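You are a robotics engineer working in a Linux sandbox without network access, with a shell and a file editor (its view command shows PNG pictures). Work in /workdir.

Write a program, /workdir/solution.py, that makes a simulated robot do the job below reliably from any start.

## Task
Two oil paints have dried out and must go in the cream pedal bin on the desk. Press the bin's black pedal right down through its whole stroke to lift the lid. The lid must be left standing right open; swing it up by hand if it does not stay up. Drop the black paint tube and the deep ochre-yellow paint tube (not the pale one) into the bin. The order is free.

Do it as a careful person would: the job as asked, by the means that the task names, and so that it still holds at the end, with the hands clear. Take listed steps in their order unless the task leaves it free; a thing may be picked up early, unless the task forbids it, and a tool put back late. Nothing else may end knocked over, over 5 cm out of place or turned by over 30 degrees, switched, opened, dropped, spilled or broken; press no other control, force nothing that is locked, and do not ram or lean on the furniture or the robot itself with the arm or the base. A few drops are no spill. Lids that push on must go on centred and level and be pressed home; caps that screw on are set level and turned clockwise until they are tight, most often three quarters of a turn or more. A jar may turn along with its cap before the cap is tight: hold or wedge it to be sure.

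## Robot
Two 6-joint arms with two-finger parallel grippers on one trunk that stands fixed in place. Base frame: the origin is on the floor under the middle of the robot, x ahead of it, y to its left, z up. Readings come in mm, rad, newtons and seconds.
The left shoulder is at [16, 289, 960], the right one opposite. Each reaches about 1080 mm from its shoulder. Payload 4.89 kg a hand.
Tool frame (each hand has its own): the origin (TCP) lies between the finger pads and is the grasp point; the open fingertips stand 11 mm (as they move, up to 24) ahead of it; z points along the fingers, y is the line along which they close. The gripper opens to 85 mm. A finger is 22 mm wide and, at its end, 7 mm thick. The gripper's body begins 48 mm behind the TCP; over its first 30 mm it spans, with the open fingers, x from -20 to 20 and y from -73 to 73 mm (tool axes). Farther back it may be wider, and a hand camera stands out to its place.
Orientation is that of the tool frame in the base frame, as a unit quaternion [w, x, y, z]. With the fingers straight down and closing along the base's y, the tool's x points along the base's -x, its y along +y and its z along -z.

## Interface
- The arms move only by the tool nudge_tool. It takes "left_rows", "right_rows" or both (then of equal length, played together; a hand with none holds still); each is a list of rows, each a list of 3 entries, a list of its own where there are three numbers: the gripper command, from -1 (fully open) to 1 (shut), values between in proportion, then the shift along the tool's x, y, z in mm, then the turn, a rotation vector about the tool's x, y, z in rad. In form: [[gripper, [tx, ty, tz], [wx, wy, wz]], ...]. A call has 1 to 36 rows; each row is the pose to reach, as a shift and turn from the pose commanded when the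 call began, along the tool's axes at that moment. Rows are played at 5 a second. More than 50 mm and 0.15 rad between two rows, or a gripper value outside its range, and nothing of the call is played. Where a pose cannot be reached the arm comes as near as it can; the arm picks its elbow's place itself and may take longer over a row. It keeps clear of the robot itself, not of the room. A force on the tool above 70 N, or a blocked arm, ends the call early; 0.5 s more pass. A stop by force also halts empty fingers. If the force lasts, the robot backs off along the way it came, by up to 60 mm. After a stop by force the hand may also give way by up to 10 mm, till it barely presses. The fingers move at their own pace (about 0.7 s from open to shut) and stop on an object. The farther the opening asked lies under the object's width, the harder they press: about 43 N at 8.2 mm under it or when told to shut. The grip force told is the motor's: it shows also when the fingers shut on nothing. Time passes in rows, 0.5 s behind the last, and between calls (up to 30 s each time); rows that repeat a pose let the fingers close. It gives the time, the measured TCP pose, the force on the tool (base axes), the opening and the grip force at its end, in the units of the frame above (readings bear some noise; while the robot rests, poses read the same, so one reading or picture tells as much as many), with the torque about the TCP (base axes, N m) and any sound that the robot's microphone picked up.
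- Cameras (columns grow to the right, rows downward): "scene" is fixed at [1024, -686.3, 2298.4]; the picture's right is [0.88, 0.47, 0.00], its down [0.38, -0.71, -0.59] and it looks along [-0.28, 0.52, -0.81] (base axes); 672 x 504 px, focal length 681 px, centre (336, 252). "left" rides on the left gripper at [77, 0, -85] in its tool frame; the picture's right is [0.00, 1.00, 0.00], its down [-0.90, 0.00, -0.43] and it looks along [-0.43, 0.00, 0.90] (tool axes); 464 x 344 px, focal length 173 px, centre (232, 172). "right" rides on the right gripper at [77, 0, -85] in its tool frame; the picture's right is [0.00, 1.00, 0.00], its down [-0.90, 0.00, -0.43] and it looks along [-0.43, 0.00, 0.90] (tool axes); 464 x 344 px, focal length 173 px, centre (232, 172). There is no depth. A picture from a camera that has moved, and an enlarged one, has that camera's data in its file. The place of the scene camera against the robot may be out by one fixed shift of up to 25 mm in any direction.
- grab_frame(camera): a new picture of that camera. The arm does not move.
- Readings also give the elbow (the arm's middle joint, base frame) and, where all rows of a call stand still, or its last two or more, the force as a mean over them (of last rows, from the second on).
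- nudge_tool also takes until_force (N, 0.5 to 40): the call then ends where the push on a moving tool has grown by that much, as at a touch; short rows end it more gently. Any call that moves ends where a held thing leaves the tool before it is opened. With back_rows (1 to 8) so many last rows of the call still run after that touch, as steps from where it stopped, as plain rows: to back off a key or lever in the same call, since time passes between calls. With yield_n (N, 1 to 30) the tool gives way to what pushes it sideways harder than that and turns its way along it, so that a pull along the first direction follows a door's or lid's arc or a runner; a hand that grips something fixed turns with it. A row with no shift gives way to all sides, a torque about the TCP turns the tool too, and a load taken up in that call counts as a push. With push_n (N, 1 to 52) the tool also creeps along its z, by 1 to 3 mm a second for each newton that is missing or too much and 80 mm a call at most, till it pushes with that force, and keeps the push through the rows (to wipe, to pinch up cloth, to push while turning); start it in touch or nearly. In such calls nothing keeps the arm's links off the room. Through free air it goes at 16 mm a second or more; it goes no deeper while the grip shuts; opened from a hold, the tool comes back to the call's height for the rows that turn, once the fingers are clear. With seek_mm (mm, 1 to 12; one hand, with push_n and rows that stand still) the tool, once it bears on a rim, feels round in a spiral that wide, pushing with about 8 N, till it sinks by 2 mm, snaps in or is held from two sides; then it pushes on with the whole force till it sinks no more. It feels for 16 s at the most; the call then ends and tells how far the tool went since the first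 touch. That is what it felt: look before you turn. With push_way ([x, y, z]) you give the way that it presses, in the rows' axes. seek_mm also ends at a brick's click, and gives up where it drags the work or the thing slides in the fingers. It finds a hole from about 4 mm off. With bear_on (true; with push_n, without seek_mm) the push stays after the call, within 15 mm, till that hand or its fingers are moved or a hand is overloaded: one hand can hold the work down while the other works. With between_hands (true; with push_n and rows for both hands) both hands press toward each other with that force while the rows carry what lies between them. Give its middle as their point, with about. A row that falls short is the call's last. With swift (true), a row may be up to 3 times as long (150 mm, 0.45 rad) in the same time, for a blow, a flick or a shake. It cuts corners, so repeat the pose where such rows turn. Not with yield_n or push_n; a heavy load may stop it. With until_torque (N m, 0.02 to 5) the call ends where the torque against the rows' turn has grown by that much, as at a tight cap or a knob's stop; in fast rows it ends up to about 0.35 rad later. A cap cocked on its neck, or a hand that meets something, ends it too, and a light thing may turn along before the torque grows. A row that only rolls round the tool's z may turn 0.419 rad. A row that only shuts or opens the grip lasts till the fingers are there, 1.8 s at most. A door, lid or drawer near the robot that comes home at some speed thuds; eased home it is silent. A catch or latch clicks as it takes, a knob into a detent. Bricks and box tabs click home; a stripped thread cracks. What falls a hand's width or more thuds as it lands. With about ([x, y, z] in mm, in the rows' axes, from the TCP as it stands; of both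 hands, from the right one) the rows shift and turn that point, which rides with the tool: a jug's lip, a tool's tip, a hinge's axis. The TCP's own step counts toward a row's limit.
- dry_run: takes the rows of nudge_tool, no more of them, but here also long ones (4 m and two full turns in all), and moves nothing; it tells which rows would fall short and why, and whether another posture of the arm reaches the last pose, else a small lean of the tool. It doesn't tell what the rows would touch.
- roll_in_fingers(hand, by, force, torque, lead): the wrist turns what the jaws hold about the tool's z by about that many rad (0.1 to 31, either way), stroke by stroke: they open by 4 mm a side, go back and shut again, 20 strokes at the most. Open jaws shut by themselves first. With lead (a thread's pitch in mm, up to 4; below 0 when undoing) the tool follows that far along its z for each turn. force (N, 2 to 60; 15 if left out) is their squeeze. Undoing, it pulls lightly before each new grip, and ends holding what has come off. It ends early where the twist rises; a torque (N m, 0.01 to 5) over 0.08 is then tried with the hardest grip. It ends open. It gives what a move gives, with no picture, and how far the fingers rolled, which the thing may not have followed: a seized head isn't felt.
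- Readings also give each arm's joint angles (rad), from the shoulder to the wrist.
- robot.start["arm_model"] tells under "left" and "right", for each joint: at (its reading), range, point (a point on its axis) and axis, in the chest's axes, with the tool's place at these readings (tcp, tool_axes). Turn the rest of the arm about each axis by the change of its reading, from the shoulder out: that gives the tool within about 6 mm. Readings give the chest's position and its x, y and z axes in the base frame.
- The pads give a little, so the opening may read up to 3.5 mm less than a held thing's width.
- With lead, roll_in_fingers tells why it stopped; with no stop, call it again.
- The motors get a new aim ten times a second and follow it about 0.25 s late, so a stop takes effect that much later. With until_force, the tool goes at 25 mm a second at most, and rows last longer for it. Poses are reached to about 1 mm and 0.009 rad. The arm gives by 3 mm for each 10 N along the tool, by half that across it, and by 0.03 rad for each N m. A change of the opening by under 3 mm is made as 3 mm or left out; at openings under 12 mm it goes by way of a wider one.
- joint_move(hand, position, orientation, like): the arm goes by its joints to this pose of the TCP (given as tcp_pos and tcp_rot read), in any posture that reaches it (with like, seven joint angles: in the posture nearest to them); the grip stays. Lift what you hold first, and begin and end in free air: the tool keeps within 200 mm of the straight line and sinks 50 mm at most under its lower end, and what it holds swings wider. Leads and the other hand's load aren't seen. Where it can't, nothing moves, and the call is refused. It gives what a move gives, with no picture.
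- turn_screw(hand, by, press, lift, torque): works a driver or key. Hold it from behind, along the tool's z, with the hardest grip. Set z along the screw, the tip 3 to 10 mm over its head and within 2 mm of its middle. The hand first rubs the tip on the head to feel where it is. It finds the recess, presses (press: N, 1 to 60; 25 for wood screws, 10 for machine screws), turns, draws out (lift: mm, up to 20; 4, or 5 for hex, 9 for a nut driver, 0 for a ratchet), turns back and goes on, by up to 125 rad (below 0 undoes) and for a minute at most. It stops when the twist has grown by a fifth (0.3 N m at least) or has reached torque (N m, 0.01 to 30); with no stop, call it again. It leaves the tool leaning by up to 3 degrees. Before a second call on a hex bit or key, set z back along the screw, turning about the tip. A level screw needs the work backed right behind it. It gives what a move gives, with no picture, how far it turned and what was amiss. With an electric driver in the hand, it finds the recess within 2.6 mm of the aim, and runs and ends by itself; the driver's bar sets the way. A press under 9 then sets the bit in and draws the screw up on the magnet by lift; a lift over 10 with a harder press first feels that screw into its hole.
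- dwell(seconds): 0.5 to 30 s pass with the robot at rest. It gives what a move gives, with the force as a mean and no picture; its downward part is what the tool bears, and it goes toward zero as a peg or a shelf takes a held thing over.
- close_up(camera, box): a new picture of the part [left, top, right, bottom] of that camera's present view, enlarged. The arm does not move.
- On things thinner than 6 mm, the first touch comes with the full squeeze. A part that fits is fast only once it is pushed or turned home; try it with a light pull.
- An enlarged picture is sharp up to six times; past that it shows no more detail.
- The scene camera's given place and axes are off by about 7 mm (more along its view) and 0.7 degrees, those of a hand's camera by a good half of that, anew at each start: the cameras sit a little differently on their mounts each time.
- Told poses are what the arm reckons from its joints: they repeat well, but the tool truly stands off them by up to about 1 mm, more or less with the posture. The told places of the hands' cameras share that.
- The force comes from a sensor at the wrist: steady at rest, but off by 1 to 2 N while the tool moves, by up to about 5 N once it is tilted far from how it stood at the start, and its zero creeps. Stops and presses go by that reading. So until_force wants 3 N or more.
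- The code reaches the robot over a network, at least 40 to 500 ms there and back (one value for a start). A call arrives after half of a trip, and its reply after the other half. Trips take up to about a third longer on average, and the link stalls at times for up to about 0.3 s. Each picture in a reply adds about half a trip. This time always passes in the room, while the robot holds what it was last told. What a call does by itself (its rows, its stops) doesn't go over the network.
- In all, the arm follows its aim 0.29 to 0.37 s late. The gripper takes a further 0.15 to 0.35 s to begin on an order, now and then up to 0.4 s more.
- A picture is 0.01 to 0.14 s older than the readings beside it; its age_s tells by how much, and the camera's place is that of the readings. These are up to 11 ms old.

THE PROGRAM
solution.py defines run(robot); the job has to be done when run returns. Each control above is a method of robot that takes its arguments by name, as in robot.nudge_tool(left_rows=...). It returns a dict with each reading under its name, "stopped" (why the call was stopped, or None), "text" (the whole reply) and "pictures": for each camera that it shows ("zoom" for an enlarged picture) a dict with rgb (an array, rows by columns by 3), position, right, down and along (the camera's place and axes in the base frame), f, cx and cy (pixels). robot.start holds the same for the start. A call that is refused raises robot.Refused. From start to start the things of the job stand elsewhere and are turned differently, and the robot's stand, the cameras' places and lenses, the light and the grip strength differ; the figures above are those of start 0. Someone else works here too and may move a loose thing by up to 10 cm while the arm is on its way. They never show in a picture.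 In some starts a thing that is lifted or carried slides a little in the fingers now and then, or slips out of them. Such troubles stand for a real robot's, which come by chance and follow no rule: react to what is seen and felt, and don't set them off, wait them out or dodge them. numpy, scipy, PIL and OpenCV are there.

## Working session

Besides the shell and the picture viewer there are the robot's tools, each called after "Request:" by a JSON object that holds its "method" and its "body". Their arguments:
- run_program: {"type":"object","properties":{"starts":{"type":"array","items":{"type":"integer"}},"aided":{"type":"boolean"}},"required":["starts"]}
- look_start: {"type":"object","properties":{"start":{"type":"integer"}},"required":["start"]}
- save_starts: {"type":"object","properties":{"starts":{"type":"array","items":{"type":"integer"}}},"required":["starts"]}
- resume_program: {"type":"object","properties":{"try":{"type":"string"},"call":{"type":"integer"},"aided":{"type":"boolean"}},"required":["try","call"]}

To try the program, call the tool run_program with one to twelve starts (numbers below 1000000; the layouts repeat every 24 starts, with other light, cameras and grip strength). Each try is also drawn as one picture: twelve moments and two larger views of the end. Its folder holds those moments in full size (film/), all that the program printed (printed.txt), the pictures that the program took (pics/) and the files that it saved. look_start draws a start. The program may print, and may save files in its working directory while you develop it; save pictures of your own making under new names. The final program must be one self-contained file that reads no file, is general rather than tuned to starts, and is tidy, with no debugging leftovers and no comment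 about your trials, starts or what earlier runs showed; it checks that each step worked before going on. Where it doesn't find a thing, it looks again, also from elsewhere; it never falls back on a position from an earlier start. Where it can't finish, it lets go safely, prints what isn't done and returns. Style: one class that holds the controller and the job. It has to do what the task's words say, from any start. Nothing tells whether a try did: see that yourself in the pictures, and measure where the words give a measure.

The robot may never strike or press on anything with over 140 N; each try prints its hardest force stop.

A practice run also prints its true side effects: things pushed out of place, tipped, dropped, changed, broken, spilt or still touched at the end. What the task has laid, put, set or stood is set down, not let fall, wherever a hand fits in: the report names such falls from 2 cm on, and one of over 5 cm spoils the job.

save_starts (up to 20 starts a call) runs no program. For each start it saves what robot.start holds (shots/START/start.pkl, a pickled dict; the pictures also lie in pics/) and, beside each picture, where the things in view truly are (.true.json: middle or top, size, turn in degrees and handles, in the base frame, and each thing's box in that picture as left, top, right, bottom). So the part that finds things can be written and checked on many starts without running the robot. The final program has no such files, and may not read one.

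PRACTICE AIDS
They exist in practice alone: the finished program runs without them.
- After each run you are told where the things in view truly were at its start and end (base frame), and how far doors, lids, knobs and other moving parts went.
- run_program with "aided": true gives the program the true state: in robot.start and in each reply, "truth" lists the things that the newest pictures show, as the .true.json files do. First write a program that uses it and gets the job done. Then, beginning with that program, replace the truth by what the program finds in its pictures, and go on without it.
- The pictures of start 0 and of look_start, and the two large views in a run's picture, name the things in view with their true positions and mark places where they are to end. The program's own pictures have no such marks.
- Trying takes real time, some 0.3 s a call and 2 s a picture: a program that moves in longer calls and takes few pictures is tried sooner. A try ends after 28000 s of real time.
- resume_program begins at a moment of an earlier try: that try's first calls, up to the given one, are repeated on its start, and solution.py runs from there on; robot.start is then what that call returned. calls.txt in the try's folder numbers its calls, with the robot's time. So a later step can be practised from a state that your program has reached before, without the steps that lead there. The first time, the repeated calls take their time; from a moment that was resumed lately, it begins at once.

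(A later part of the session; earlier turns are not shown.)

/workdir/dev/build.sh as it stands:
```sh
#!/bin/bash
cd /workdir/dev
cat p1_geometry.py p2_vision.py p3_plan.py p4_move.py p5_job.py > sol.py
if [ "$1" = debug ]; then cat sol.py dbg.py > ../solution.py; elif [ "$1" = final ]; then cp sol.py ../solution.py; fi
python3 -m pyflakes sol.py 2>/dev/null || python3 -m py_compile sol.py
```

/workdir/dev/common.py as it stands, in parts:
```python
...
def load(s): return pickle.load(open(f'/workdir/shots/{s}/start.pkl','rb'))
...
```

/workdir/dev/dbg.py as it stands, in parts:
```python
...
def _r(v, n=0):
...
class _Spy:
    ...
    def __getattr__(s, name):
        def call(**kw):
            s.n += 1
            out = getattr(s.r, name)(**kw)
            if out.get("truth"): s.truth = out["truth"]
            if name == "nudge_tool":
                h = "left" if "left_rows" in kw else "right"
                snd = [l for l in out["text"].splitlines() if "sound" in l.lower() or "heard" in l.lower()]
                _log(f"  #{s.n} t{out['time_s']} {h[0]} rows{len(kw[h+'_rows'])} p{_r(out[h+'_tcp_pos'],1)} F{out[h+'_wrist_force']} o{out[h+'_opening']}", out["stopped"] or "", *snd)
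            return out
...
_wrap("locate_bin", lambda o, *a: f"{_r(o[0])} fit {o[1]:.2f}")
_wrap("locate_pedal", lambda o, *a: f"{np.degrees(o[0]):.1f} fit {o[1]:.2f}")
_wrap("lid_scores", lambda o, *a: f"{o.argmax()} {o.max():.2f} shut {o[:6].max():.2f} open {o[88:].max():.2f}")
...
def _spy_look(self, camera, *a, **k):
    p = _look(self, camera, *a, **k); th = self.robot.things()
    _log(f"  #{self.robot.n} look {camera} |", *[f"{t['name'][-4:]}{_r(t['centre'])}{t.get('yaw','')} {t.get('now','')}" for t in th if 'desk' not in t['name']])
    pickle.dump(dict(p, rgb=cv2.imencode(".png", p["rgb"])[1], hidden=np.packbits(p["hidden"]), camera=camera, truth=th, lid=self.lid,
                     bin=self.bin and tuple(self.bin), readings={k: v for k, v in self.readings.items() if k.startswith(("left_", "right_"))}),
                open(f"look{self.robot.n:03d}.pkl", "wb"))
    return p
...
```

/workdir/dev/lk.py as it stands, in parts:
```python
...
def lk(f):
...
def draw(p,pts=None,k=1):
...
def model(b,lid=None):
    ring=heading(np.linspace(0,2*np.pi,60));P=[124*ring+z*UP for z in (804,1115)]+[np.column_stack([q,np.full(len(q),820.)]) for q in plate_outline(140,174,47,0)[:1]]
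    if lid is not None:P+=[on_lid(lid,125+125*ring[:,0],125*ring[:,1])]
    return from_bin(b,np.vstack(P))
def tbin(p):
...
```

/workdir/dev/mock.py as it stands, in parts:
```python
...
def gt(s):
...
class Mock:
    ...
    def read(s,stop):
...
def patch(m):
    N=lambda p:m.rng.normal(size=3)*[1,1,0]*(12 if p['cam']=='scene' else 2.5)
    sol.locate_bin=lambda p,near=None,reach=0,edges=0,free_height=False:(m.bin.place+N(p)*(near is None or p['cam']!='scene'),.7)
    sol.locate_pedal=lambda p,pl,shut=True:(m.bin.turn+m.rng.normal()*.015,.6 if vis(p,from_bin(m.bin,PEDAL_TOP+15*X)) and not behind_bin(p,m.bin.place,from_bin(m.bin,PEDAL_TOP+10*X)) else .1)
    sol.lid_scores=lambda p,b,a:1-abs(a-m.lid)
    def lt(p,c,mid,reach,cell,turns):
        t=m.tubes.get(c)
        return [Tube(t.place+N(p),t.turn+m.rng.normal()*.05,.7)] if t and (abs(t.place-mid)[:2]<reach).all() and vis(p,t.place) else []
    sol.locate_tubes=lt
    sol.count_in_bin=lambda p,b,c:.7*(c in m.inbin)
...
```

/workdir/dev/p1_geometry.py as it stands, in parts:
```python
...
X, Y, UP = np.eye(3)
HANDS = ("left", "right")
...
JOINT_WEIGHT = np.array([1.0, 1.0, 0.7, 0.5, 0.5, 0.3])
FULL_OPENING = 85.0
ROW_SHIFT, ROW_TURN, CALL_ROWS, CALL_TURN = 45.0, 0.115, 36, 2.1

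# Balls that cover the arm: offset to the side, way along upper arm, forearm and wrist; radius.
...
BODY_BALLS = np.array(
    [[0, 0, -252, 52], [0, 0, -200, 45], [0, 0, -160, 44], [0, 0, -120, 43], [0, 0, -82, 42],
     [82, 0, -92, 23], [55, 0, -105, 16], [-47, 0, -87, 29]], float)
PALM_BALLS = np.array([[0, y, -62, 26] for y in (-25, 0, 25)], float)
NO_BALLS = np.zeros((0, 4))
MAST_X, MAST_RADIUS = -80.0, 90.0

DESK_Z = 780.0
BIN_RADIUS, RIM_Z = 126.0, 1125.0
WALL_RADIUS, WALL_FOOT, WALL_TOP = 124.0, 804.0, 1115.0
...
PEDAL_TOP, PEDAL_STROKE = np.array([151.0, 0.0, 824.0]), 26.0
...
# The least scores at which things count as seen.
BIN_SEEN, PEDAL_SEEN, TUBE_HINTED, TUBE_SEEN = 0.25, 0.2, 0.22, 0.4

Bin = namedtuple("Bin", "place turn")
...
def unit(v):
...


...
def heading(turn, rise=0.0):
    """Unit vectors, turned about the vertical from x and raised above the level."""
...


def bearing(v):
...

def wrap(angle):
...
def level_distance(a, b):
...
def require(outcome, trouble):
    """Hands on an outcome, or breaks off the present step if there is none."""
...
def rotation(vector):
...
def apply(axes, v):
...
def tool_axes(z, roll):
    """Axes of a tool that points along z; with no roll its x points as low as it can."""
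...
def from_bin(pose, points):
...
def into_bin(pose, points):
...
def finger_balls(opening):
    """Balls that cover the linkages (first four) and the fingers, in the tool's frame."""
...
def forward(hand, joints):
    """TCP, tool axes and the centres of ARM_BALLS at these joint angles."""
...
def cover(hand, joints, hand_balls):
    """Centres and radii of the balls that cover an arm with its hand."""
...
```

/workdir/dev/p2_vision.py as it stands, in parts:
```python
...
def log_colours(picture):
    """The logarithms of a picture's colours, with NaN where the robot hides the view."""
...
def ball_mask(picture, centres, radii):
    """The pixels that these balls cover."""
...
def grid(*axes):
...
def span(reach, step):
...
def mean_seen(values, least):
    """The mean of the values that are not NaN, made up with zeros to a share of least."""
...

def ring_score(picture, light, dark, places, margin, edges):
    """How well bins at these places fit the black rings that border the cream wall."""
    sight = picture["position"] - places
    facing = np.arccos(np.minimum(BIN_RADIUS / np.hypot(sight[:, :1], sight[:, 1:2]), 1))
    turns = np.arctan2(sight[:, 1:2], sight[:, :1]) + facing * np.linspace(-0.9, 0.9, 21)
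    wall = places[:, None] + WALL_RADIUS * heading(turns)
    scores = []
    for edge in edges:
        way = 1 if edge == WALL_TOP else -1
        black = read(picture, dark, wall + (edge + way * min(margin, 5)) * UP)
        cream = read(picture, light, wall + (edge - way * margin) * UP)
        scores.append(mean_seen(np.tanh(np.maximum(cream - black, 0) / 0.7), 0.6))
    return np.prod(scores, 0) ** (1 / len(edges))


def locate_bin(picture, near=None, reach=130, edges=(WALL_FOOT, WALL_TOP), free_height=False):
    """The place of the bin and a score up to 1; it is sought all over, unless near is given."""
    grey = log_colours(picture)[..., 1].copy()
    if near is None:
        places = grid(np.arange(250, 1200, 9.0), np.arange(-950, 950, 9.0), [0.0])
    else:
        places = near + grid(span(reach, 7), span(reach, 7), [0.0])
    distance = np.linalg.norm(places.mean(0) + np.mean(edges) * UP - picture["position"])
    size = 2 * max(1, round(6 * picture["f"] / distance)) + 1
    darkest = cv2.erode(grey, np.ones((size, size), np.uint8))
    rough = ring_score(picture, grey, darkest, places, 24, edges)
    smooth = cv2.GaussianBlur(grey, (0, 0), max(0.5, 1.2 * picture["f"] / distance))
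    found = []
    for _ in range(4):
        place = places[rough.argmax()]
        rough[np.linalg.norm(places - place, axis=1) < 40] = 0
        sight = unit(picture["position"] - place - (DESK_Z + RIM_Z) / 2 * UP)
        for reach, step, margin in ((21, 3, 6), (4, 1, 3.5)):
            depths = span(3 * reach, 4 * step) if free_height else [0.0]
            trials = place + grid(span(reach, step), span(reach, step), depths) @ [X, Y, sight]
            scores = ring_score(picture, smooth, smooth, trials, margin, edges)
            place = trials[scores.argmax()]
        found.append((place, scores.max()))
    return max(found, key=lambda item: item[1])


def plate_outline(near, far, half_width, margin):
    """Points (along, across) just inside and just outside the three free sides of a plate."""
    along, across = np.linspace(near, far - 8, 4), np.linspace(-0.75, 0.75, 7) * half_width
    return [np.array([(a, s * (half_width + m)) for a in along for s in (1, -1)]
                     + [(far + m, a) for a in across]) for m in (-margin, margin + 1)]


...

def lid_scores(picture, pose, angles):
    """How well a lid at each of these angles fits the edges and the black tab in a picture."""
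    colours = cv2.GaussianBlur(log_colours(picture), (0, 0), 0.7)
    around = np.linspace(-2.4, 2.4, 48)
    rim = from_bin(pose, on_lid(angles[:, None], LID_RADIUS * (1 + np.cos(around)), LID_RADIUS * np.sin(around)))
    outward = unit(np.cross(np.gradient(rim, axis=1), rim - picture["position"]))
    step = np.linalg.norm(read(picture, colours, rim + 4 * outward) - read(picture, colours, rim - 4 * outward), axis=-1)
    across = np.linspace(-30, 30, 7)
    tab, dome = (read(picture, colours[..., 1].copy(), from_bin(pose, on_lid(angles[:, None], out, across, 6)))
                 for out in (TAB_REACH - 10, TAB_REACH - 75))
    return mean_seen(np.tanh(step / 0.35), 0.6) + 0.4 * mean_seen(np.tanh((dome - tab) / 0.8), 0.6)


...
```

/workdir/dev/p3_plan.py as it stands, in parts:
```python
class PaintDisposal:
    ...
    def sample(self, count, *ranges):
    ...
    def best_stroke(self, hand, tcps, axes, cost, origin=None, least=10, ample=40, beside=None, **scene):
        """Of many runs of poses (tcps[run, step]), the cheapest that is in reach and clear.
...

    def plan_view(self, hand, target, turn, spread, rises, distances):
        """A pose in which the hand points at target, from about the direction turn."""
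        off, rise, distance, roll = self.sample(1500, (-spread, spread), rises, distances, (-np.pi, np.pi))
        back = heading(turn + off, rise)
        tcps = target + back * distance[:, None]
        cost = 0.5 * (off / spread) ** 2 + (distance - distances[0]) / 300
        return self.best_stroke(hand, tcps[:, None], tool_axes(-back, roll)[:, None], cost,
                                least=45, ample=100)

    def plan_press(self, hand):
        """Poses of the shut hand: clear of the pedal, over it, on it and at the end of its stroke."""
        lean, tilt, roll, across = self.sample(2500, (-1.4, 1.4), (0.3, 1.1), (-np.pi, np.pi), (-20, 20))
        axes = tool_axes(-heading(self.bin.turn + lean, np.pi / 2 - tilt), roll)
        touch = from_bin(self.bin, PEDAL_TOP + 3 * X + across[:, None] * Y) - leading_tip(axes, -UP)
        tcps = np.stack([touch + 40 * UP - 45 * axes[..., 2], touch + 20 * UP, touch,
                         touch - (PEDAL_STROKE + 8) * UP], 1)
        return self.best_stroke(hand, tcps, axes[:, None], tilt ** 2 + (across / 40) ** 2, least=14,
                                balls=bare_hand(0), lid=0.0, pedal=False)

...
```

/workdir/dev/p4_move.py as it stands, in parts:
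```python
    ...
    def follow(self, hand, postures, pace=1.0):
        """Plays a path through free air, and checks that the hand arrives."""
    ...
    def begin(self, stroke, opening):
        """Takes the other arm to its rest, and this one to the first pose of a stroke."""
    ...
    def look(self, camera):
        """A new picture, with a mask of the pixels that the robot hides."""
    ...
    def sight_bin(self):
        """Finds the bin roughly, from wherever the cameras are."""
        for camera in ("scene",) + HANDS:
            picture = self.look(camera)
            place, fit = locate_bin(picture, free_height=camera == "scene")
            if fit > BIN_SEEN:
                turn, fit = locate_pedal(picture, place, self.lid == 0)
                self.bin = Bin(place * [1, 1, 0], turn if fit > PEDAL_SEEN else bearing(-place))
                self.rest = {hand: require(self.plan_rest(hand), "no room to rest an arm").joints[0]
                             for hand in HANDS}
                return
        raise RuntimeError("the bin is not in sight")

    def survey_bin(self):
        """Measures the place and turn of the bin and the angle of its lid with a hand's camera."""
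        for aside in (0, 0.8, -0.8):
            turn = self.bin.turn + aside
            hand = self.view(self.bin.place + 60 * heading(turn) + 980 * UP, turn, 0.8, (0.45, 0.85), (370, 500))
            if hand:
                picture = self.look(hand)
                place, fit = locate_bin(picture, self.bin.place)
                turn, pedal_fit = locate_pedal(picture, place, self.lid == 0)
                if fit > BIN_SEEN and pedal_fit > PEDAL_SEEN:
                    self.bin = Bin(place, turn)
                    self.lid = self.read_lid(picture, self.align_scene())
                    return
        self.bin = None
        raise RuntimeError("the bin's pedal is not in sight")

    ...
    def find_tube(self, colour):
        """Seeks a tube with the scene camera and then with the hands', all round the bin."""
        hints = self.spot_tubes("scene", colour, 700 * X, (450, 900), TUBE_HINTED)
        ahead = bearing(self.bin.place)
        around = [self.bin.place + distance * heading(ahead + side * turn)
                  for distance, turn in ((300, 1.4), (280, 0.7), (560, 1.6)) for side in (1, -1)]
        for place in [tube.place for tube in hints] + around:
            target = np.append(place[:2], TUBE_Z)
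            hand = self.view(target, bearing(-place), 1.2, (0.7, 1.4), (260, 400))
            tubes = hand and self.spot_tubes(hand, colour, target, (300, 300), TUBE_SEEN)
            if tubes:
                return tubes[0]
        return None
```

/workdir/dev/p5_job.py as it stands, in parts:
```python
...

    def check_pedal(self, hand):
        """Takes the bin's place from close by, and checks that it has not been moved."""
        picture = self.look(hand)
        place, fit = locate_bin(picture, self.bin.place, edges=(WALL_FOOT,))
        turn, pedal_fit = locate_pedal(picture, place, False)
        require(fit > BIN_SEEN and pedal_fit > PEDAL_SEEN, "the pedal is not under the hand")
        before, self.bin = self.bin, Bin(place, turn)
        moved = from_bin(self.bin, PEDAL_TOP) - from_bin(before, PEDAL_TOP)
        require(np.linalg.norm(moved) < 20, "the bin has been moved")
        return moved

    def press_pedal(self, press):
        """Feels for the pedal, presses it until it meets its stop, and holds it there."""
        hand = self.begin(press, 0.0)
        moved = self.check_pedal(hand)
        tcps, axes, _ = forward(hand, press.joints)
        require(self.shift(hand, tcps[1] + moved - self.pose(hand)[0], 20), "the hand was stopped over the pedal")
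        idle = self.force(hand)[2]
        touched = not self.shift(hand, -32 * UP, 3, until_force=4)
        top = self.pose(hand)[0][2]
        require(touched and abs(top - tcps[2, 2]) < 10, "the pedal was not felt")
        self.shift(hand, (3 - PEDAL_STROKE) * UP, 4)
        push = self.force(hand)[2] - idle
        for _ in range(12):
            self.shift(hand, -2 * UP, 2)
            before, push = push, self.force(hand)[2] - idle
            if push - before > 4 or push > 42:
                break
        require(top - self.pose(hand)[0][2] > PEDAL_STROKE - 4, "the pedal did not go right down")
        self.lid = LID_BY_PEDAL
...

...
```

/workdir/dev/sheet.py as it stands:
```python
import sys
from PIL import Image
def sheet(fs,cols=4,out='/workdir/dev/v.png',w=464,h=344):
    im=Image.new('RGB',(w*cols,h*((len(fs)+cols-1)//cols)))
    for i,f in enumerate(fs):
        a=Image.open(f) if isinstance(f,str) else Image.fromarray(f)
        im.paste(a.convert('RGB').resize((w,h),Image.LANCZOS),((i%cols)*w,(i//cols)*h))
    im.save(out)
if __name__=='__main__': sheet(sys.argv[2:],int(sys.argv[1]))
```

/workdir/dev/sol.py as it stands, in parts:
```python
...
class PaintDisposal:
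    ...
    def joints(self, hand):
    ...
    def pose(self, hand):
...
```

View /workdir/dev/v.png

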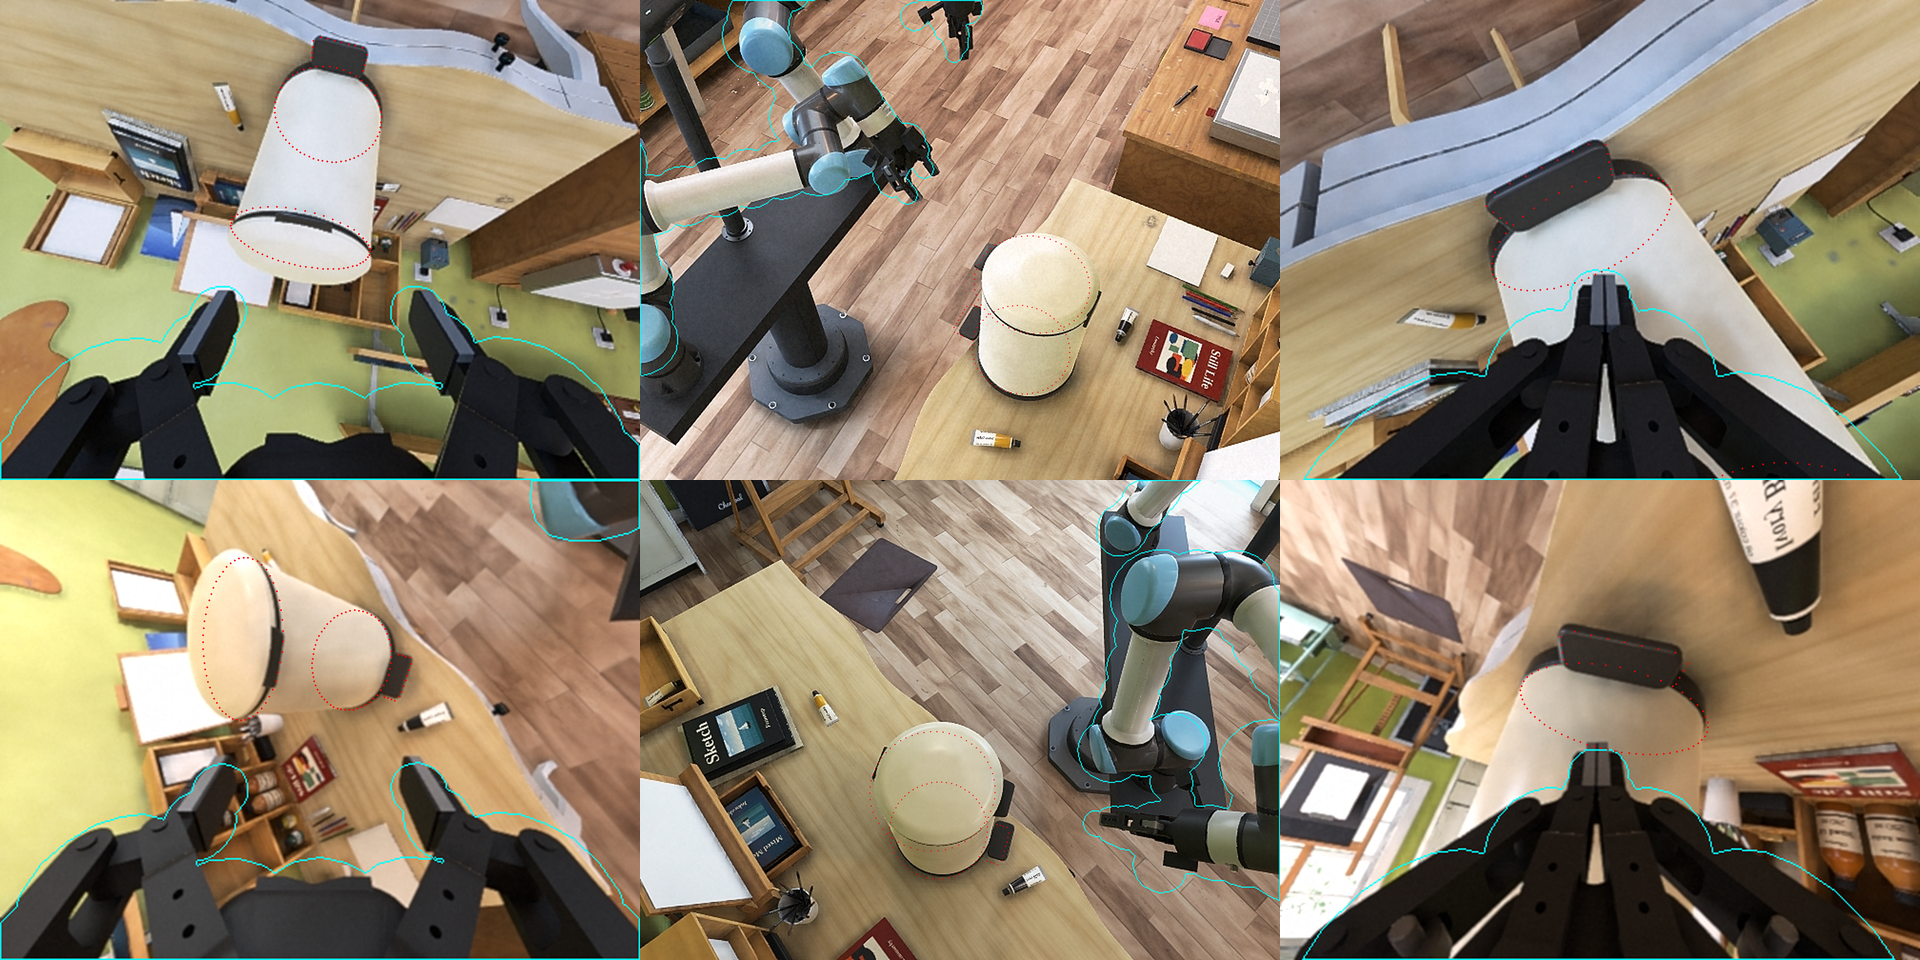

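```bash
cd /workdir/dev; python3 - <<'EOF'
s=open('p2_vision.py').read()
a=s.index("def plate_outline");b=s.index("def lid_scores")
s=s[:a]+'''def plate_outline(near, far, half_width, levels, margin):
    """Points along the three free sides of a plate, margin beyond them, at two levels."""
    along, across = np.linspace(near, far - 8, 4), np.linspace(-0.75, 0.75, 7) * half_width
    outline = ([(a, side * (half_width + margin)) for a in along for side in (1, -1)]
               + [(far + margin, a) for a in across])
    return np.array([[(*point, z) for point in outline] for z in levels])


def behind_bin(picture, places, points):
    """Whether the body of a bin at these places hides these points from the camera."""
    way = unit(picture["position"] - points)
    probes = (points - places)[..., None, :] + way[..., None, :] * np.arange(10, 420, 15.0)[:, None]
    return ((np.hypot(probes[..., 0], probes[..., 1]) < WALL_RADIUS) & (probes[..., 2] < RIM_Z + 20)).any(-1)


def locate_pedal(picture, places, turns, with_tab):
    """Of bins at these places and turns, the one that fits the black pedal (and tab) best; a score."""
    grey = cv2.GaussianBlur(log_colours(picture)[..., 1], (0, 0), 0.7)
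    places, turns = np.broadcast_arrays(places, np.reshape(turns, (-1, 1)))
    plates = [(140, 174, 47, (814, 824)), (131, 148, 37, (1132, 1138))][:1 + with_tab]
    axes = rotation(turns * UP)[:, None, None]
    inside, outside = (places[:, None, None] + apply(axes, np.hstack([plate_outline(*p, margin) for p in plates]))
                       for margin in (-5, 6))
    contrast = np.tanh((read(picture, grey, outside).max(1) - read(picture, grey, inside).max(1)) / 0.6)
    contrast[behind_bin(picture, places[:, None], inside[:, 1])] = np.nan
    scores = mean_seen(contrast - 0.2, 0.7)
    best = scores.argmax()
    return Bin(places[best], turns[best, 0]), scores[best]


'''+s[b:]
s=s.replace('''def ring_score(picture, light, dark, places, margin, edges):
    """How well bins at these places fit the black rings that border the cream wall."""''','''def ring_score(picture, light, dark, places, margin):
    """How well bins at these places fit the black rim and foot that border the cream wall."""''')
s=s.replace('''    for edge in edges:
        way = 1 if edge == WALL_TOP else -1
''','''    for edge, way in ((WALL_TOP, 1), (WALL_FOOT, -1)):
''')
s=s.replace("return np.prod(scores, 0) ** (1 / len(edges))","return np.sqrt(scores[0] * scores[1])")
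s=s.replace("reach=130, edges=(WALL_FOOT, WALL_TOP), free_height=False):","reach=130, free_height=False):")
s=s.replace("np.mean(edges) * UP","RIM_Z * UP").replace("24, edges)","24)").replace("margin, edges)","margin)")
open('p2_vision.py','w').write(s)
s=open('p1_geometry.py').read()
s=s.replace('''NO_BALLS = np.zeros((0, 4))
''','''NO_BALLS = np.zeros((0, 4))
ALL_TURNS = np.radians(np.arange(-180, 180, 0.5))
''')
open('p1_geometry.py','w').write(s)
s=open('p4_move.py').read()
s=s.replace('''                turn, fit = locate_pedal(picture, place, self.lid == 0)
                self.bin = Bin(place * [1, 1, 0], turn if fit > PEDAL_SEEN else bearing(-place))''','''                pose, fit = locate_pedal(picture, place, ALL_TURNS, self.lid == 0)
                self.bin = Bin(place * [1, 1, 0], pose.turn if fit > PEDAL_SEEN else bearing(-place))''')
s=s.replace('''                turn, pedal_fit = locate_pedal(picture, place, self.lid == 0)
''','''                pose, pedal_fit = locate_pedal(picture, place, ALL_TURNS, self.lid == 0)
''').replace("self.bin = Bin(place, turn)\n","self.bin = pose\n")
open('p4_move.py','w').write(s)
s=open('p5_job.py').read()
a=s.index("    def check_pedal");b=s.index("        idle = self.force")
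s=s[:a]+'''    def press_pedal(self, press):
        """Feels for the pedal, presses it until it meets its stop, and holds it there."""
        hand = self.begin(press, 0.0)
        places = self.bin.place + grid(span(60, 3), span(60, 3), [0.0])
        seen, fit = locate_pedal(self.look(hand), places, self.bin.turn, False)
        require(fit > PEDAL_NEAR and level_distance(seen.place, self.bin.place) < 15, "the bin has been moved")
        tcps = forward(hand, press.joints)[0]
        self.follow(hand, press.joints[1:2])
'''+s[b:]
open('p5_job.py','w').write(s)
s=open('p1_geometry.py').read()
s=s.replace("BIN_SEEN, PEDAL_SEEN, TUBE_HINTED, TUBE_SEEN = 0.25, 0.2, 0.22, 0.4","BIN_SEEN, PEDAL_SEEN, PEDAL_NEAR, TUBE_HINTED, TUBE_SEEN = 0.25, 0.2, 0.3, 0.22, 0.4")
open('p1_geometry.py','w').write(s)
s=open('dbg.py').read()
s=s.replace('f"{np.degrees(o[0]):.1f} fit','f"{_r(o[0].place)} {np.degrees(o[0].turn):.1f} fit')
open('dbg.py','w').write(s)
s=open('mock.py').read()
s=s.replace("lambda p,pl,shut=True:(m.bin.turn+m.rng.normal()*.015,","lambda p,pl,tn,shut:(Bin(pl if pl.ndim==1 else m.bin.place,m.bin.turn+m.rng.normal()*.015),")
open('mock.py','w').write(s)
s=open('lk.py').read()
s=s.replace("[np.column_stack([q,np.full(len(q),820.)]) for q in plate_outline(140,174,47,0)[:1]]","[plate_outline(140,174,47,(824,),0)[0]]")
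open('lk.py','w').write(s)
EOF
./build.sh; cat > tp.py <<'EOF'
from lk import *
import sys
for f in sorted(glob.glob(sys.argv[1]+'/look*')):
    p=lk(f)
    if p['camera']=='scene' or p['bin'] is None:continue
    B=tbin(p);h=p['camera']
    if p['readings'][h+'_opening']<5:
        b,s=locate_pedal(p,p['bin'].place+grid(span(60,3),span(60,3),[0.]),p['bin'].turn,False);k='near'
    else:
        pl,fit=locate_bin(p,p['bin'].place);b,s=locate_pedal(p,pl,ALL_TURNS,p['lid']==0);k='far %.2f'%fit
    print(f[-20:],k,np.round(into_bin(B,from_bin(b,PEDAL_TOP))-PEDAL_TOP),'%.1f %.2f'%(np.degrees(wrap(b.turn-B.turn)),s))
EOF
python3 tp.py '../runs/009*'; cat > tv.py <<'EOF'
from lk import *
from mock import gt,load
import sys,time
def prep(s,cam='scene'):
    d=load(s);p=d['pictures'][cam];m=np.zeros(p['rgb'].shape[:2],bool)
    for h in HANDS:
        c,r=cover(h,np.delete(d[h+'_joint angles'],2),np.vstack([BODY_BALLS,finger_balls(85),PALM_BALLS]));m|=ball_mask(p,c,r+8)
    p['hidden']=m;return p
if __name__=='__main__':
  o=[]
  for s in range(64):
    p=prep(s);B,tubes=gt(s)
    pl,sc=locate_bin(p,free_height=True);b,ts=locate_pedal(p,pl,ALL_TURNS,True)
    o.append(f'{s}:{sc:.2f}/{np.degrees(wrap(b.turn-B.turn)):.0f}/{ts:.2f}')
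  print(' '.join(o))
EOF
python3 tv.py
```

```text
9_start0/look004.pkl far 0.65 [-5. -0.  0.] 0.5 0.68
9_start0/look007.pkl near [-2.  3.  0.] -0.5 0.58
9_start0/look009.pkl far 0.59 [-6. -3.  0.] -0.5 0.15
9_start0/look011.pkl far 0.66 [-5.  1. -0.] 2.0 0.43
9_start0/look014.pkl near [-2. -2. -0.] 2.0 0.54
9_start0/look016.pkl far 0.55 [-268.  103.    0.] 134.5 0.00
9_start0/look018.pkl far 0.47 [-2.  4.  0.] 0.5 0.72
9_start0/look021.pkl near [ 1. -4.  0.] 0.0 0.55
9_start0/look023.pkl far 0.67 [-3. -1.  0.] 0.5 0.54
9_start0/look026.pkl near [ 3. -3.  0.] 0.0 0.63
9_start9/look004.pkl far 0.53 [-4.  4.  0.] 0.0 0.67
9_start9/look007.pkl near [ 3. -1.  0.] 0.0 0.46
9_start9/look009.pkl far 0.63 [-3.  2.  0.] 0.0 0.14
9_start9/look012.pkl near [ 1. -1.  0.] 1.0 0.47
9_start9/look014.pkl far 0.58 [-4.  4.  0.] 0.0 0.64
9_start9/look017.pkl near [ 3. -1.  0.] 0.0 0.51
9_start9/look019.pkl far 0.62 [-3.  5.  0.] 1.0 0.54
9_start9/look022.pkl near [ 4. -1. -0.] 0.5 0.48
0:0.69/-0/0.48 1:0.38/1/0.62 2:0.64/-0/0.56 3:0.48/0/0.35 4:0.60/2/0.61 5:0.69/30/0.04 6:0.61/-1/0.69 7:0.45/1/0.59 8:0.70/-3/0.22 9:0.34/1/0.63 10:0.76/2/0.62 11:0.60/-1/0.60 12:0.62/-2/0.64 13:0.75/1/0.58 14:0.59/-179/0.13 15:0.51/1/0.71 16:0.50/-2/0.11 17:0.74/-1/0.66 18:0.57/-1/0.65 19:0.50/-0/0.71 20:0.68/0/0.69 21:0.66/-0/0.65 22:0.62/-2/0.30 23:0.32/-3/0.27 24:0.58/2/0.30 25:0.34/0/0.45 26:0.61/-1/0.51 27:0.71/-2/0.42 28:0.67/1/0.44 29:0.66/1/0.44 30:0.53/-1/0.72 31:0.71/-2/0.73 32:0.49/-1/-0.01 33:0.48/-1/0.68 34:0.75/3/0.48 35:0.67/0/0.70 36:0.55/-0/0.38 37:0.38/-0/0.08 38:0.37/2/0.73 39:0.61/1/0.40 40:0.48/-1/0.48 41:0.50/-1/0.70 42:0.62/-0/0.68 43:0.53/-2/0.54 44:0.55/2/0.66 45:0.81/2/0.48 46:0.64/1/0.48 47:0.57/1/0.67 48:0.65/2/0.13 49:0.71/2/0.45 50:0.64/2/0.59 51:0.56/-2/0.49 52:0.64/2/0.50 53:0.66/1/0.36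 54:0.39/-0/0.65 55:0.53/-3/0.34 56:0.68/-144/0.04 57:0.37/-1/0.68 58:0.67/0/0.51 59:0.62/1/0.67 60:0.60/2/0.30 61:0.56/-0/0.71 62:0.38/0/0.70 63:0.83/-2/0.68
```

```bash
cd /workdir/dev; python3 -c "
from lk import *
fs=['../runs/009_start0/look009.pkl','../runs/009_start0/look016.pkl','../runs/009_start9/look009.pkl']
sheet([draw(lk(f),model(tbin(lk(f))),2) for f in fs],3,w=640,h=480)"
```

```text
(no output)
```

View /workdir/dev/v.png

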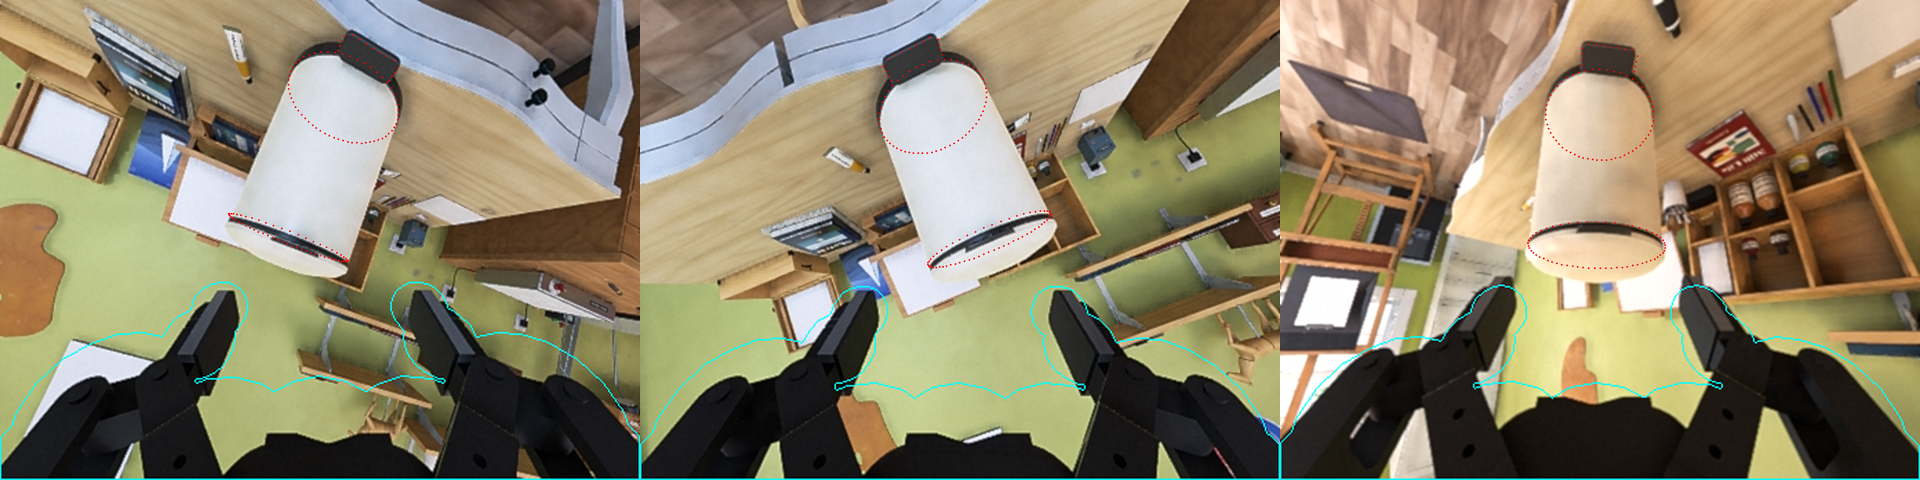

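```bash
cd /workdir/dev; python3 - <<'EOF'
s=open('p3_plan.py').read()
a=s.index("    def plan_view");b=s.index("    def plan_press")
s=s[:a]+'''    def plan_view(self, hand, target, turn, spread, rises, distances):
        """A pose whose camera sees target past the fingers, from about the direction turn."""
        off, rise, distance, roll = self.sample(1500, (-spread, spread), rises, distances, (-np.pi, np.pi))
        back = heading(turn + off, rise)
        axes = tool_axes(-back, roll) @ rotation(0.22 * Y)
        tcps = target + back * distance[:, None] - axes @ HAND_CAMERA
        cost = 0.5 * (off / spread) ** 2 + (distance - distances[0]) / 300
        return self.best_stroke(hand, tcps[:, None], axes[:, None], cost, least=45, ample=100)

'''+s[b:]
open('p3_plan.py','w').write(s)
s=open('p1_geometry.py').read()
s=s.replace("FULL_OPENING = 85.0\n","FULL_OPENING = 85.0\nHAND_CAMERA = np.array([77.0, 0.0, -85.0])\n")
open('p1_geometry.py','w').write(s)
s=open('p4_move.py').read()
s=s.replace("(0.45, 0.85), (370, 500)","(0.6, 0.9), (480, 620)").replace("(0.7, 1.4), (260, 400)","(0.8, 1.45), (350, 500)")
s=s.replace("pose, pedal_fit = locate_pedal(picture, place, ALL_TURNS, self.lid == 0)","pose, pedal_fit = locate_pedal(picture, place, ALL_TURNS, False)")
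open('p4_move.py','w').write(s)
EOF
sed -i "s/ALL_TURNS,p\['lid'\]==0/ALL_TURNS,False/" tp.py; ./build.sh debug; python3 tp.py '../runs/009*' | grep far; export OMP_NUM_THREADS=1; python3 mock.py 0 24 | grep -v "OK"
```

```text
9_start0/look004.pkl far 0.65 [-5. -0.  0.] 0.5 0.71
9_start0/look009.pkl far 0.59 [-6. -4.  0.] -1.0 0.41
9_start0/look011.pkl far 0.66 [-5. -1. -0.] 1.5 0.69
9_start0/look016.pkl far 0.55 [-13. -30.   0.] -9.5 0.11
9_start0/look018.pkl far 0.47 [-2.  4.  0.] 0.5 0.69
9_start0/look023.pkl far 0.67 [-3. -1.  0.] 0.5 0.70
9_start9/look004.pkl far 0.53 [-4.  4.  0.] 0.0 0.65
9_start9/look009.pkl far 0.63 [-3.  2.  0.] 0.0 0.65
9_start9/look014.pkl far 0.58 [-4.  4.  0.] 0.0 0.64
9_start9/look019.pkl far 0.62 [-3.  3.  0.] 0.0 0.65
```

Request:
{"method": "run_program", "body": {"starts": [0,9], "aided": true}}

```text
start 0: the program ran to its end; ended at 164 s after 79 calls; force stops 0; side effects: none; picture: runs/010_start0/film.png
truly, at the start (base frame, mm): rag bin pedal middle [660.0, 50.0, 819.0], turned to -0.0 degrees (shut 0.0, open 6.0); rag bin lid middle [809.0, 50.0, 1143.0], turned to -0.0 degrees (shut 0.0, open 94.0); oil paint tube middle [1004.0, 254.0, 792.0], turned 88.0 degrees; rag bin middle [810.0, 50.0, 952.0], turned -90.0 degrees; oil paint tube middle [842.0, -187.0, 792.0], turned -162.0 degrees
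truly, at the end (base frame, mm): rag bin pedal middle [660.0, 50.0, 819.0], turned to -0.0 degrees (shut 0.0, open 6.0); rag bin lid middle [958.0, 49.0, 1254.0], turned to 94.0 degrees (shut 0.0, open 94.0); oil paint tube middle [1004.0, 294.0, 792.0], turned 107.0 degrees; rag bin middle [810.0, 50.0, 952.0], turned -90.0 degrees
truly, parts that move: rag bin pedal turns from 0 (shut) to 6 (open) degrees: -0 at the start, -0 to 6.5 on the way, -0 at the end; rag bin lid turns from 0 (shut) to 94 (open) degrees: -0 at the start, -0 to 94 on the way, 94 at the end; desk first upper drawer slides from 0 (shut) to 336 (open) mm: 0 at the start, 0 to 0 on the way, 0 at the end; desk first lower drawer slides from 0 (shut) to 336 (open) mm: 0 at the start, 0 to 0 on the way, 0 at the end; sharpener shavings tray slides from 0 (shut) to 50 (open) mm: 0 at the start, 0 to 0 on the way, 0 at the end; desk second upper drawer slides from 0 (shut) to 336 (open) mm: 0 at the start, 0 to 0 on the way, 0 at the end; table easel drawer slides from 0 (shut) to 120 (open) mm: 110 at the start, 110 to 110 on the way, 110 at the end
Trying again: the left arm was stopped: stopped in row 6 (left hand): the held thing left the tool; the commanded pose is now the measured one.
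Trying again: the left arm was stopped: stopped in row 5 (left hand): the held thing left the tool; the commanded pose is now the measured one.
Trying again: the black tube is not under the hand.
Trying again: the black tube is not under the hand.

start 9: the program ran to its end; ended at 166 s after 65 calls; force stops 0; side effects: none; picture: runs/010_start9/film.png
truly, at the start (base frame, mm): rag bin pedal middle [458.0, 662.0, 819.0], turned to -0.0 degrees (shut 0.0, open 6.0); rag bin lid middle [604.0, 634.0, 1143.0], turned to -0.0 degrees (shut 0.0, open 94.0); oil paint tube middle [394.0, 751.0, 792.0], turned -147.0 degrees; rag bin middle [605.0, 634.0, 952.0], turned -101.0 degrees; oil paint tube middle [986.0, 325.0, 792.0], turned 128.0 degrees
truly, at the end (base frame, mm): rag bin pedal middle [458.0, 661.0, 819.0], turned to -0.0 degrees (shut 0.0, open 6.0); rag bin lid middle [751.0, 605.0, 1254.0], turned to 94.0 degrees (shut 0.0, open 94.0); oil paint tube middle [603.0, 668.0, 814.0], turned -162.0 degrees; rag bin middle [605.0, 633.0, 952.0], turned -101.0 degrees; oil paint tube middle [619.0, 602.0, 809.0], turned 166.0 degrees
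truly, parts that move: rag bin pedal turns from 0 (shut) to 6 (open) degrees: -0 at the start, -0 to 6.5 on the way, -0 at the end; rag bin lid turns from 0 (shut) to 94 (open) degrees: -0 at the start, -0 to 94 on the way, 94 at the end; desk first upper drawer slides from 0 (shut) to 336 (open) mm: 0 at the start, 0 to 0 on the way, 0 at the end; desk first lower drawer slides from 0 (shut) to 336 (open) mm: 0 at the start, 0 to 0 on the way, 0 at the end; desk second upper drawer slides from 0 (shut) to 336 (open) mm: 0 at the start, 0 to 0 on the way, 0 at the end; desk second lower drawer slides from 0 (shut) to 336 (open) mm: 0 at the start, 0 to 0 on the way, 0 at the end; table easel drawer slides from 0 (shut) to 120 (open) mm: 110 at the start, 110 to 110 on the way, 110 at the end; pochade box clasp turns from 0 (shut) to 90 (open) degrees: -0 at the start, -0 to -0 on the way, -0 at the end
```

```bash
cd /workdir; grep -v "look scene\|lid_scores" runs/010_start0/log.txt | sed 's/edal\[[^]]*\]//; s/ bin\[[^]]*\][-0-9.]*//; s/ lid\[[^]]*\]//; s/cpu.*//' | cut -c1-150 | sed -n 5,105p; grep lid_scores runs/010_start*/log.txt
```

```text
  #3 t6.0 r rows9 p[568.4, 92.2, 1316.4] F[-1.7, 1.1, 0.5] o85.2 
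  #4 look right |  -0.0  -0.0 tube[1004.0, 254.0, 792.0]88.0    tube[842.0, -187.0, 792.0]-162.0 
    locate_bin [814.0, 51.0, 0.0] fit 0.49 
    locate_pedal [814.0, 51.0, 0.0] -180.0 fit 0.73 
    locate_bin [824.0, 61.0, -21.0] fit 0.69 
press_pedal right
  #6 t10.8 r rows13 p[625.9, 43.4, 923.9] F[-2.7, 1.5, 2.8] o0.0 
  #7 look right |  -0.0  -0.0 tube[1004.0, 254.0, 792.0]88.0    tube[842.0, -187.0, 792.0]-162.0 
    locate_pedal [811.0, 48.0, 0.0] -180.0 fit 0.55 
  #8 t12.6 r rows3 p[654.0, 54.7, 870.3] F[-2.2, 1.4, 2.9] o0.0 
  #9 t15.5 r rows11 p[654.1, 54.4, 848.0] F[-1.3, 1.7, 4.4] o0.0 stopped in row 11 (right hand): the force on the tool changed by as much as was asked
  #10 t17.5 r rows6 p[654.1, 54.3, 830.5] F[-2.1, 0.2, 15.0] o0.0 
  #11 t18.6 r rows1 p[654.5, 54.4, 827.5] F[-1.8, 0.4, 12.8] o0.0  heard: click
  #12 t19.7 r rows1 p[654.6, 54.3, 824.6] F[-1.5, 0.5, 12.1] o0.0 
  #13 t20.7 r rows1 p[654.5, 54.4, 822.5] F[-1.7, 0.3, 11.2] o0.0 
  #14 t21.8 r rows1 p[654.5, 54.3, 820.2] F[0.5, 2.1, 10.3] o0.0 
  #15 t22.9 r rows1 p[654.5, 54.2, 819.5] F[0.4, 1.9, 12.6] o0.0 
  #16 t23.9 r rows1 p[654.5, 54.2, 819.4] F[-2.5, -0.3, 16.9] o0.0 
  #17 t28.9 l rows19 p[776.2, 46.5, 1299.4] F[2.9, 1.5, -2.6] o0.0 
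push_lid left
  #18 t36.3 l rows14 p[923.8, 49.6, 1343.6] F[2.3, 1.2, -2.9] o0.0 stopped in row 14 (left hand): the force on the tool changed by as much as was aske
  #19 t38.0 l rows4 p[864.0, 49.8, 1343.4] F[3.4, 1.2, -3.3] o0.0 
  #20 t42.8 l rows19 p[377.1, 480.4, 1297.0] F[0.9, 0.2, -0.6] o0.0 
release_pedal right
  #21 t46.4 r rows14 p[654.3, 54.6, 859.2] F[-2.4, 1.4, 2.5] o0.0 
  #22 t47.9 r rows3 p[626.0, 44.9, 923.1] F[-2.1, 1.9, 2.7] o0.0 
survey_bin
  #23 t50.8 r rows10 p[505.1, -1.6, 1268.8] F[-2.1, 1.3, 2.5] o85.2 
  #24 look right |  -0.0  94.0 tube[1004.0, 254.0, 792.0]88.0    tube[842.0, -187.0, 792.0]-162.0 
    locate_bin [815.0, 48.0, 0.0] fit 0.65 
    locate_pedal [815.0, 48.0, 0.0] -180.0 fit 0.70 
    locate_bin [816.0, 46.0, 14.0] fit 0.72 
pick_up black
find_tube black
    locate_tubes black [1016.0, 244.0] 90 0.58; [1132.0, 452.0] 90 0.36; 
  #27 t56.3 r rows13 p[395.5, -474.5, 1295.7] F[0.3, -0.1, 0.0] o85.2 
  #28 t60.4 l rows16 p[893.1, 319.7, 1001.8] F[0.1, 1.2, -1.5] o85.2 
  #29 look left |  -0.0  94.0 tube[1004.0, 254.0, 792.0]88.0    tube[842.0, -187.0, 792.0]-162.0  book[1170.0, 230.0, 786.0]-88.0  anel[1065.0, 562.0,
    locate_tubes black [1004.0, 260.0] 90 0.83; [1280.0, 116.0] 105 0.30; 
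  #30 t63.0 l rows6 p[993.1, 282.1, 916.9] F[-0.2, -0.1, -1.4] o66.0 
  #31 look left |  -0.0  94.0 tube[1004.0, 254.0, 792.0]88.0    tube[842.0, -187.0, 792.0]-162.0  book[1170.0, 230.0, 786.0]-88.0  ncil[1185.0, 413.0,
    locate_tubes black [1008.0, 258.0] 90 0.79; [1026.0, 180.0] -67 0.15; 
  #32 t65.4 l rows3 p[1005.3, 254.8, 847.7] F[0.1, -0.3, -1.0] o66.0 
  #33 t67.9 l rows7 p[1005.1, 250.6, 809.6] F[0.4, -0.3, -1.1] o66.0 
  #34 t70.0 l rows2 p[1005.1, 250.8, 809.9] F[-0.3, -0.6, -0.5] o20.0 
  #35 t72.3 l rows6 p[997.9, 274.8, 917.5] F[0.1, -0.4, -1.5] o0.0 stopped in row 6 (left hand): the held thing left the tool; the commanded pose is n
!! pick_up the left arm was stopped: stopped in row 6 (left hand): the held thing left the tool; the commanded pose is now the measured one
recover
pick_up black
find_tube black
    locate_tubes black [1132.0, 452.0] 90 0.37; [852.0, -192.0] -165 0.28; 
  #37 t75.6 l rows7 p[1011.6, 478.6, 1016.4] F[0.9, 0.9, -1.0] o85.2 
  #38 look left |  -0.0  94.0 tube[1001.0, 291.0, 792.0]100.0    tube[842.0, -187.0, 792.0]-162.0  anel[1065.0, 562.0, 783.0]-90.0  ncil[1185.0, 445.0
    locate_tubes black [1004.0, 300.0] 105 0.45; [1236.0, 392.0] -60 0.27; 
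  #39 t78.5 l rows6 p[993.6, 316.6, 917.5] F[0.6, -0.3, -1.1] o66.4 
  #40 look left |  -0.0  94.0 tube[1001.0, 291.0, 792.0]100.0    tube[842.0, -187.0, 792.0]-162.0  book[1170.0, 230.0, 786.0]-88.0  ncil[1185.0, 413.0
    locate_tubes black [1002.0, 298.0] 105 0.44; [1060.0, 174.0] 172 0.13; 
  #41 t80.9 l rows3 p[1001.1, 294.7, 847.4] F[0.1, 0.3, -1.2] o66.4 
  #42 t83.5 l rows7 p[1002.7, 292.0, 808.8] F[0.3, 0.2, -0.9] o66.4 
  #43 t85.5 l rows2 p[1002.6, 291.8, 808.6] F[0.1, 0.2, -1.0] o14.8 
  #44 t87.1 l rows6 p[996.9, 302.7, 887.8] F[0.4, -1.0, -1.1] o0.0 stopped in row 5 (left hand): the held thing left the tool; the commanded pose is n
!! pick_up the left arm was stopped: stopped in row 5 (left hand): the held thing left the tool; the commanded pose is now the measured one
recover
pick_up black
find_tube black
    locate_tubes black [1132.0, 452.0] 90 0.38; [852.0, -192.0] -165 0.28; 
  #46 t91.1 l rows10 p[1020.8, 419.9, 1019.1] F[1.6, 0.7, -1.9] o85.2 
  #47 look left |  -0.0  94.0 tube[1004.0, 294.0, 792.0]107.0    tube[842.0, -187.0, 792.0]-162.0  anel[1065.0, 562.0, 783.0]-90.0  ncil[1185.0, 413.0
    locate_tubes black [1124.0, 464.0] 90 0.25; [1432.0, 428.0] -165 0.23; 
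  #48 t97.5 l rows22 p[722.7, -162.7, 1141.8] F[1.5, 1.4, -1.5] o85.2 
  #49 t99.1 l rows4 p[697.4, -216.5, 996.8] F[1.5, 0.8, -1.5] o85.2 
  #50 look left |  -0.0  94.0 tube[1004.0, 294.0, 792.0]107.0    tube[842.0, -187.0, 792.0]-162.0 
    locate_tubes black [1020.0, -384.0] 165 0.39; [576.0, -424.0] 75 0.24; 
  #51 t104.8 l rows20 p[928.9, 335.8, 1027.9] F[0.9, 0.5, -0.8] o85.2 
  #52 look left |  -0.0  94.0 tube[1004.0, 294.0, 792.0]107.0    tube[842.0, -187.0, 792.0]-162.0  book[1170.0, 230.0, 786.0]-88.0  ncil[1185.0, 413.0
    locate_tubes black [1012.0, 292.0] 105 0.46; [1288.0, 88.0] 90 0.31; 
  #53 t109.2 l rows15 p[1000.4, 302.1, 920.4] F[0.3, 0.0, -0.7] o66.4 
  #54 look left |  -0.0  94.0 tube[1004.0, 294.0, 792.0]107.0    tube[842.0, -187.0, 792.0]-162.0  book[1170.0, 230.0, 786.0]-88.0  ncil[1185.0, 413.0
    locate_tubes black [1006.0, 288.0] 105 0.37; [1142.0, 390.0] -53 0.17; 
!! pick_up the black tube is not under the hand
recover
pick_up black
find_tube black
    locate_tubes black [1132.0, 452.0] 90 0.34; [1012.0, 296.0] 105 0.34; 
  #56 t114.7 l rows14 p[1018.0, 426.7, 1019.3] F[1.1, 0.6, -1.7] o85.2 
  #57 look left |  -0.0  94.0 tube[1004.0, 294.0, 792.0]107.0    tube[842.0, -187.0, 792.0]-162.0  anel[1065.0, 562.0, 783.0]-90.0  ncil[1185.0, 429.0
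    locate_tubes black [1000.0, 316.0] 105 0.30; [1364.0, 320.0] 150 0.27; 
  #58 t120.0 l rows19 p[965.9, 351.6, 1048.5] F[0.7, 1.3, -0.7] o85.2 
  #59 t122.4 l rows8 p[939.4, 324.1, 1063.0] F[0.9, 0.1, -0.8] o85.2 
  #60 look left |  -0.0  94.0 tube[1004.0, 294.0, 792.0]107.0    tube[842.0, -187.0, 792.0]-162.0  book[1170.0, 230.0, 786.0]-88.0  ncil[1185.0, 413.0
    locate_tubes black [1012.0, 292.0] 105 0.38; [1308.0, 124.0] 75 0.26; 
  #61 t127.2 l rows17 p[376.3, 478.4, 1295.9] F[0.6, 0.1, 0.0] o85.2 
  #62 t130.9 r rows14 p[750.0, -231.0, 1024.8] F[-1.7, 0.1, 2.0] o85.2 
  #63 look right |  -0.0  94.0 tube[1004.0, 294.0, 792.0]107.0    tube[842.0, -187.0, 792.0]-162.0 
    locate_tubes black [572.0, -160.0] -75 0.50; [1020.0, -392.0] 135 0.27; 
  #64 t133.6 r rows6 p[571.5, -152.4, 920.2] F[0.1, -0.4, 0.2] o66.4 
  #65 look right |  -0.0  94.0 tube[1004.0, 294.0, 792.0]107.0    tube[842.0, -187.0, 792.0]-162.0 
    locate_tubes black [476.0, -82.0] -60 0.21; [628.0, -130.0] 75 0.12; 
!! pick_up the black tube is not under the hand
recover
pick_up ochre
runs/010_start0/log.txt:    lid_scores 1 1.16 shut 1.16 open 0.14 cpu0.0
runs/010_start0/log.txt:    lid_scores 4 1.11 shut 1.11 open 0.31 cpu0.0
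runs/010_start0/log.txt:    lid_scores 2 0.83 shut 0.83 open 0.74 cpu0.0
runs/010_start0/log.txt:    lid_scores 94 0.83 shut 0.42 open 0.83 cpu0.0
runs/010_start9/log.txt:    lid_scores 1 1.21 shut 1.21 open 0.27 cpu0.0
runs/010_start9/log.txt:    lid_scores 3 0.85 shut 0.85 open 0.20 cpu0.0
runs/010_start9/log.txt:    lid_scores 2 0.66 shut 0.66 open 0.52 cpu0.0
runs/010_start9/log.txt:    lid_scores 95 1.17 shut 0.59 open 1.17 cpu0.0
```

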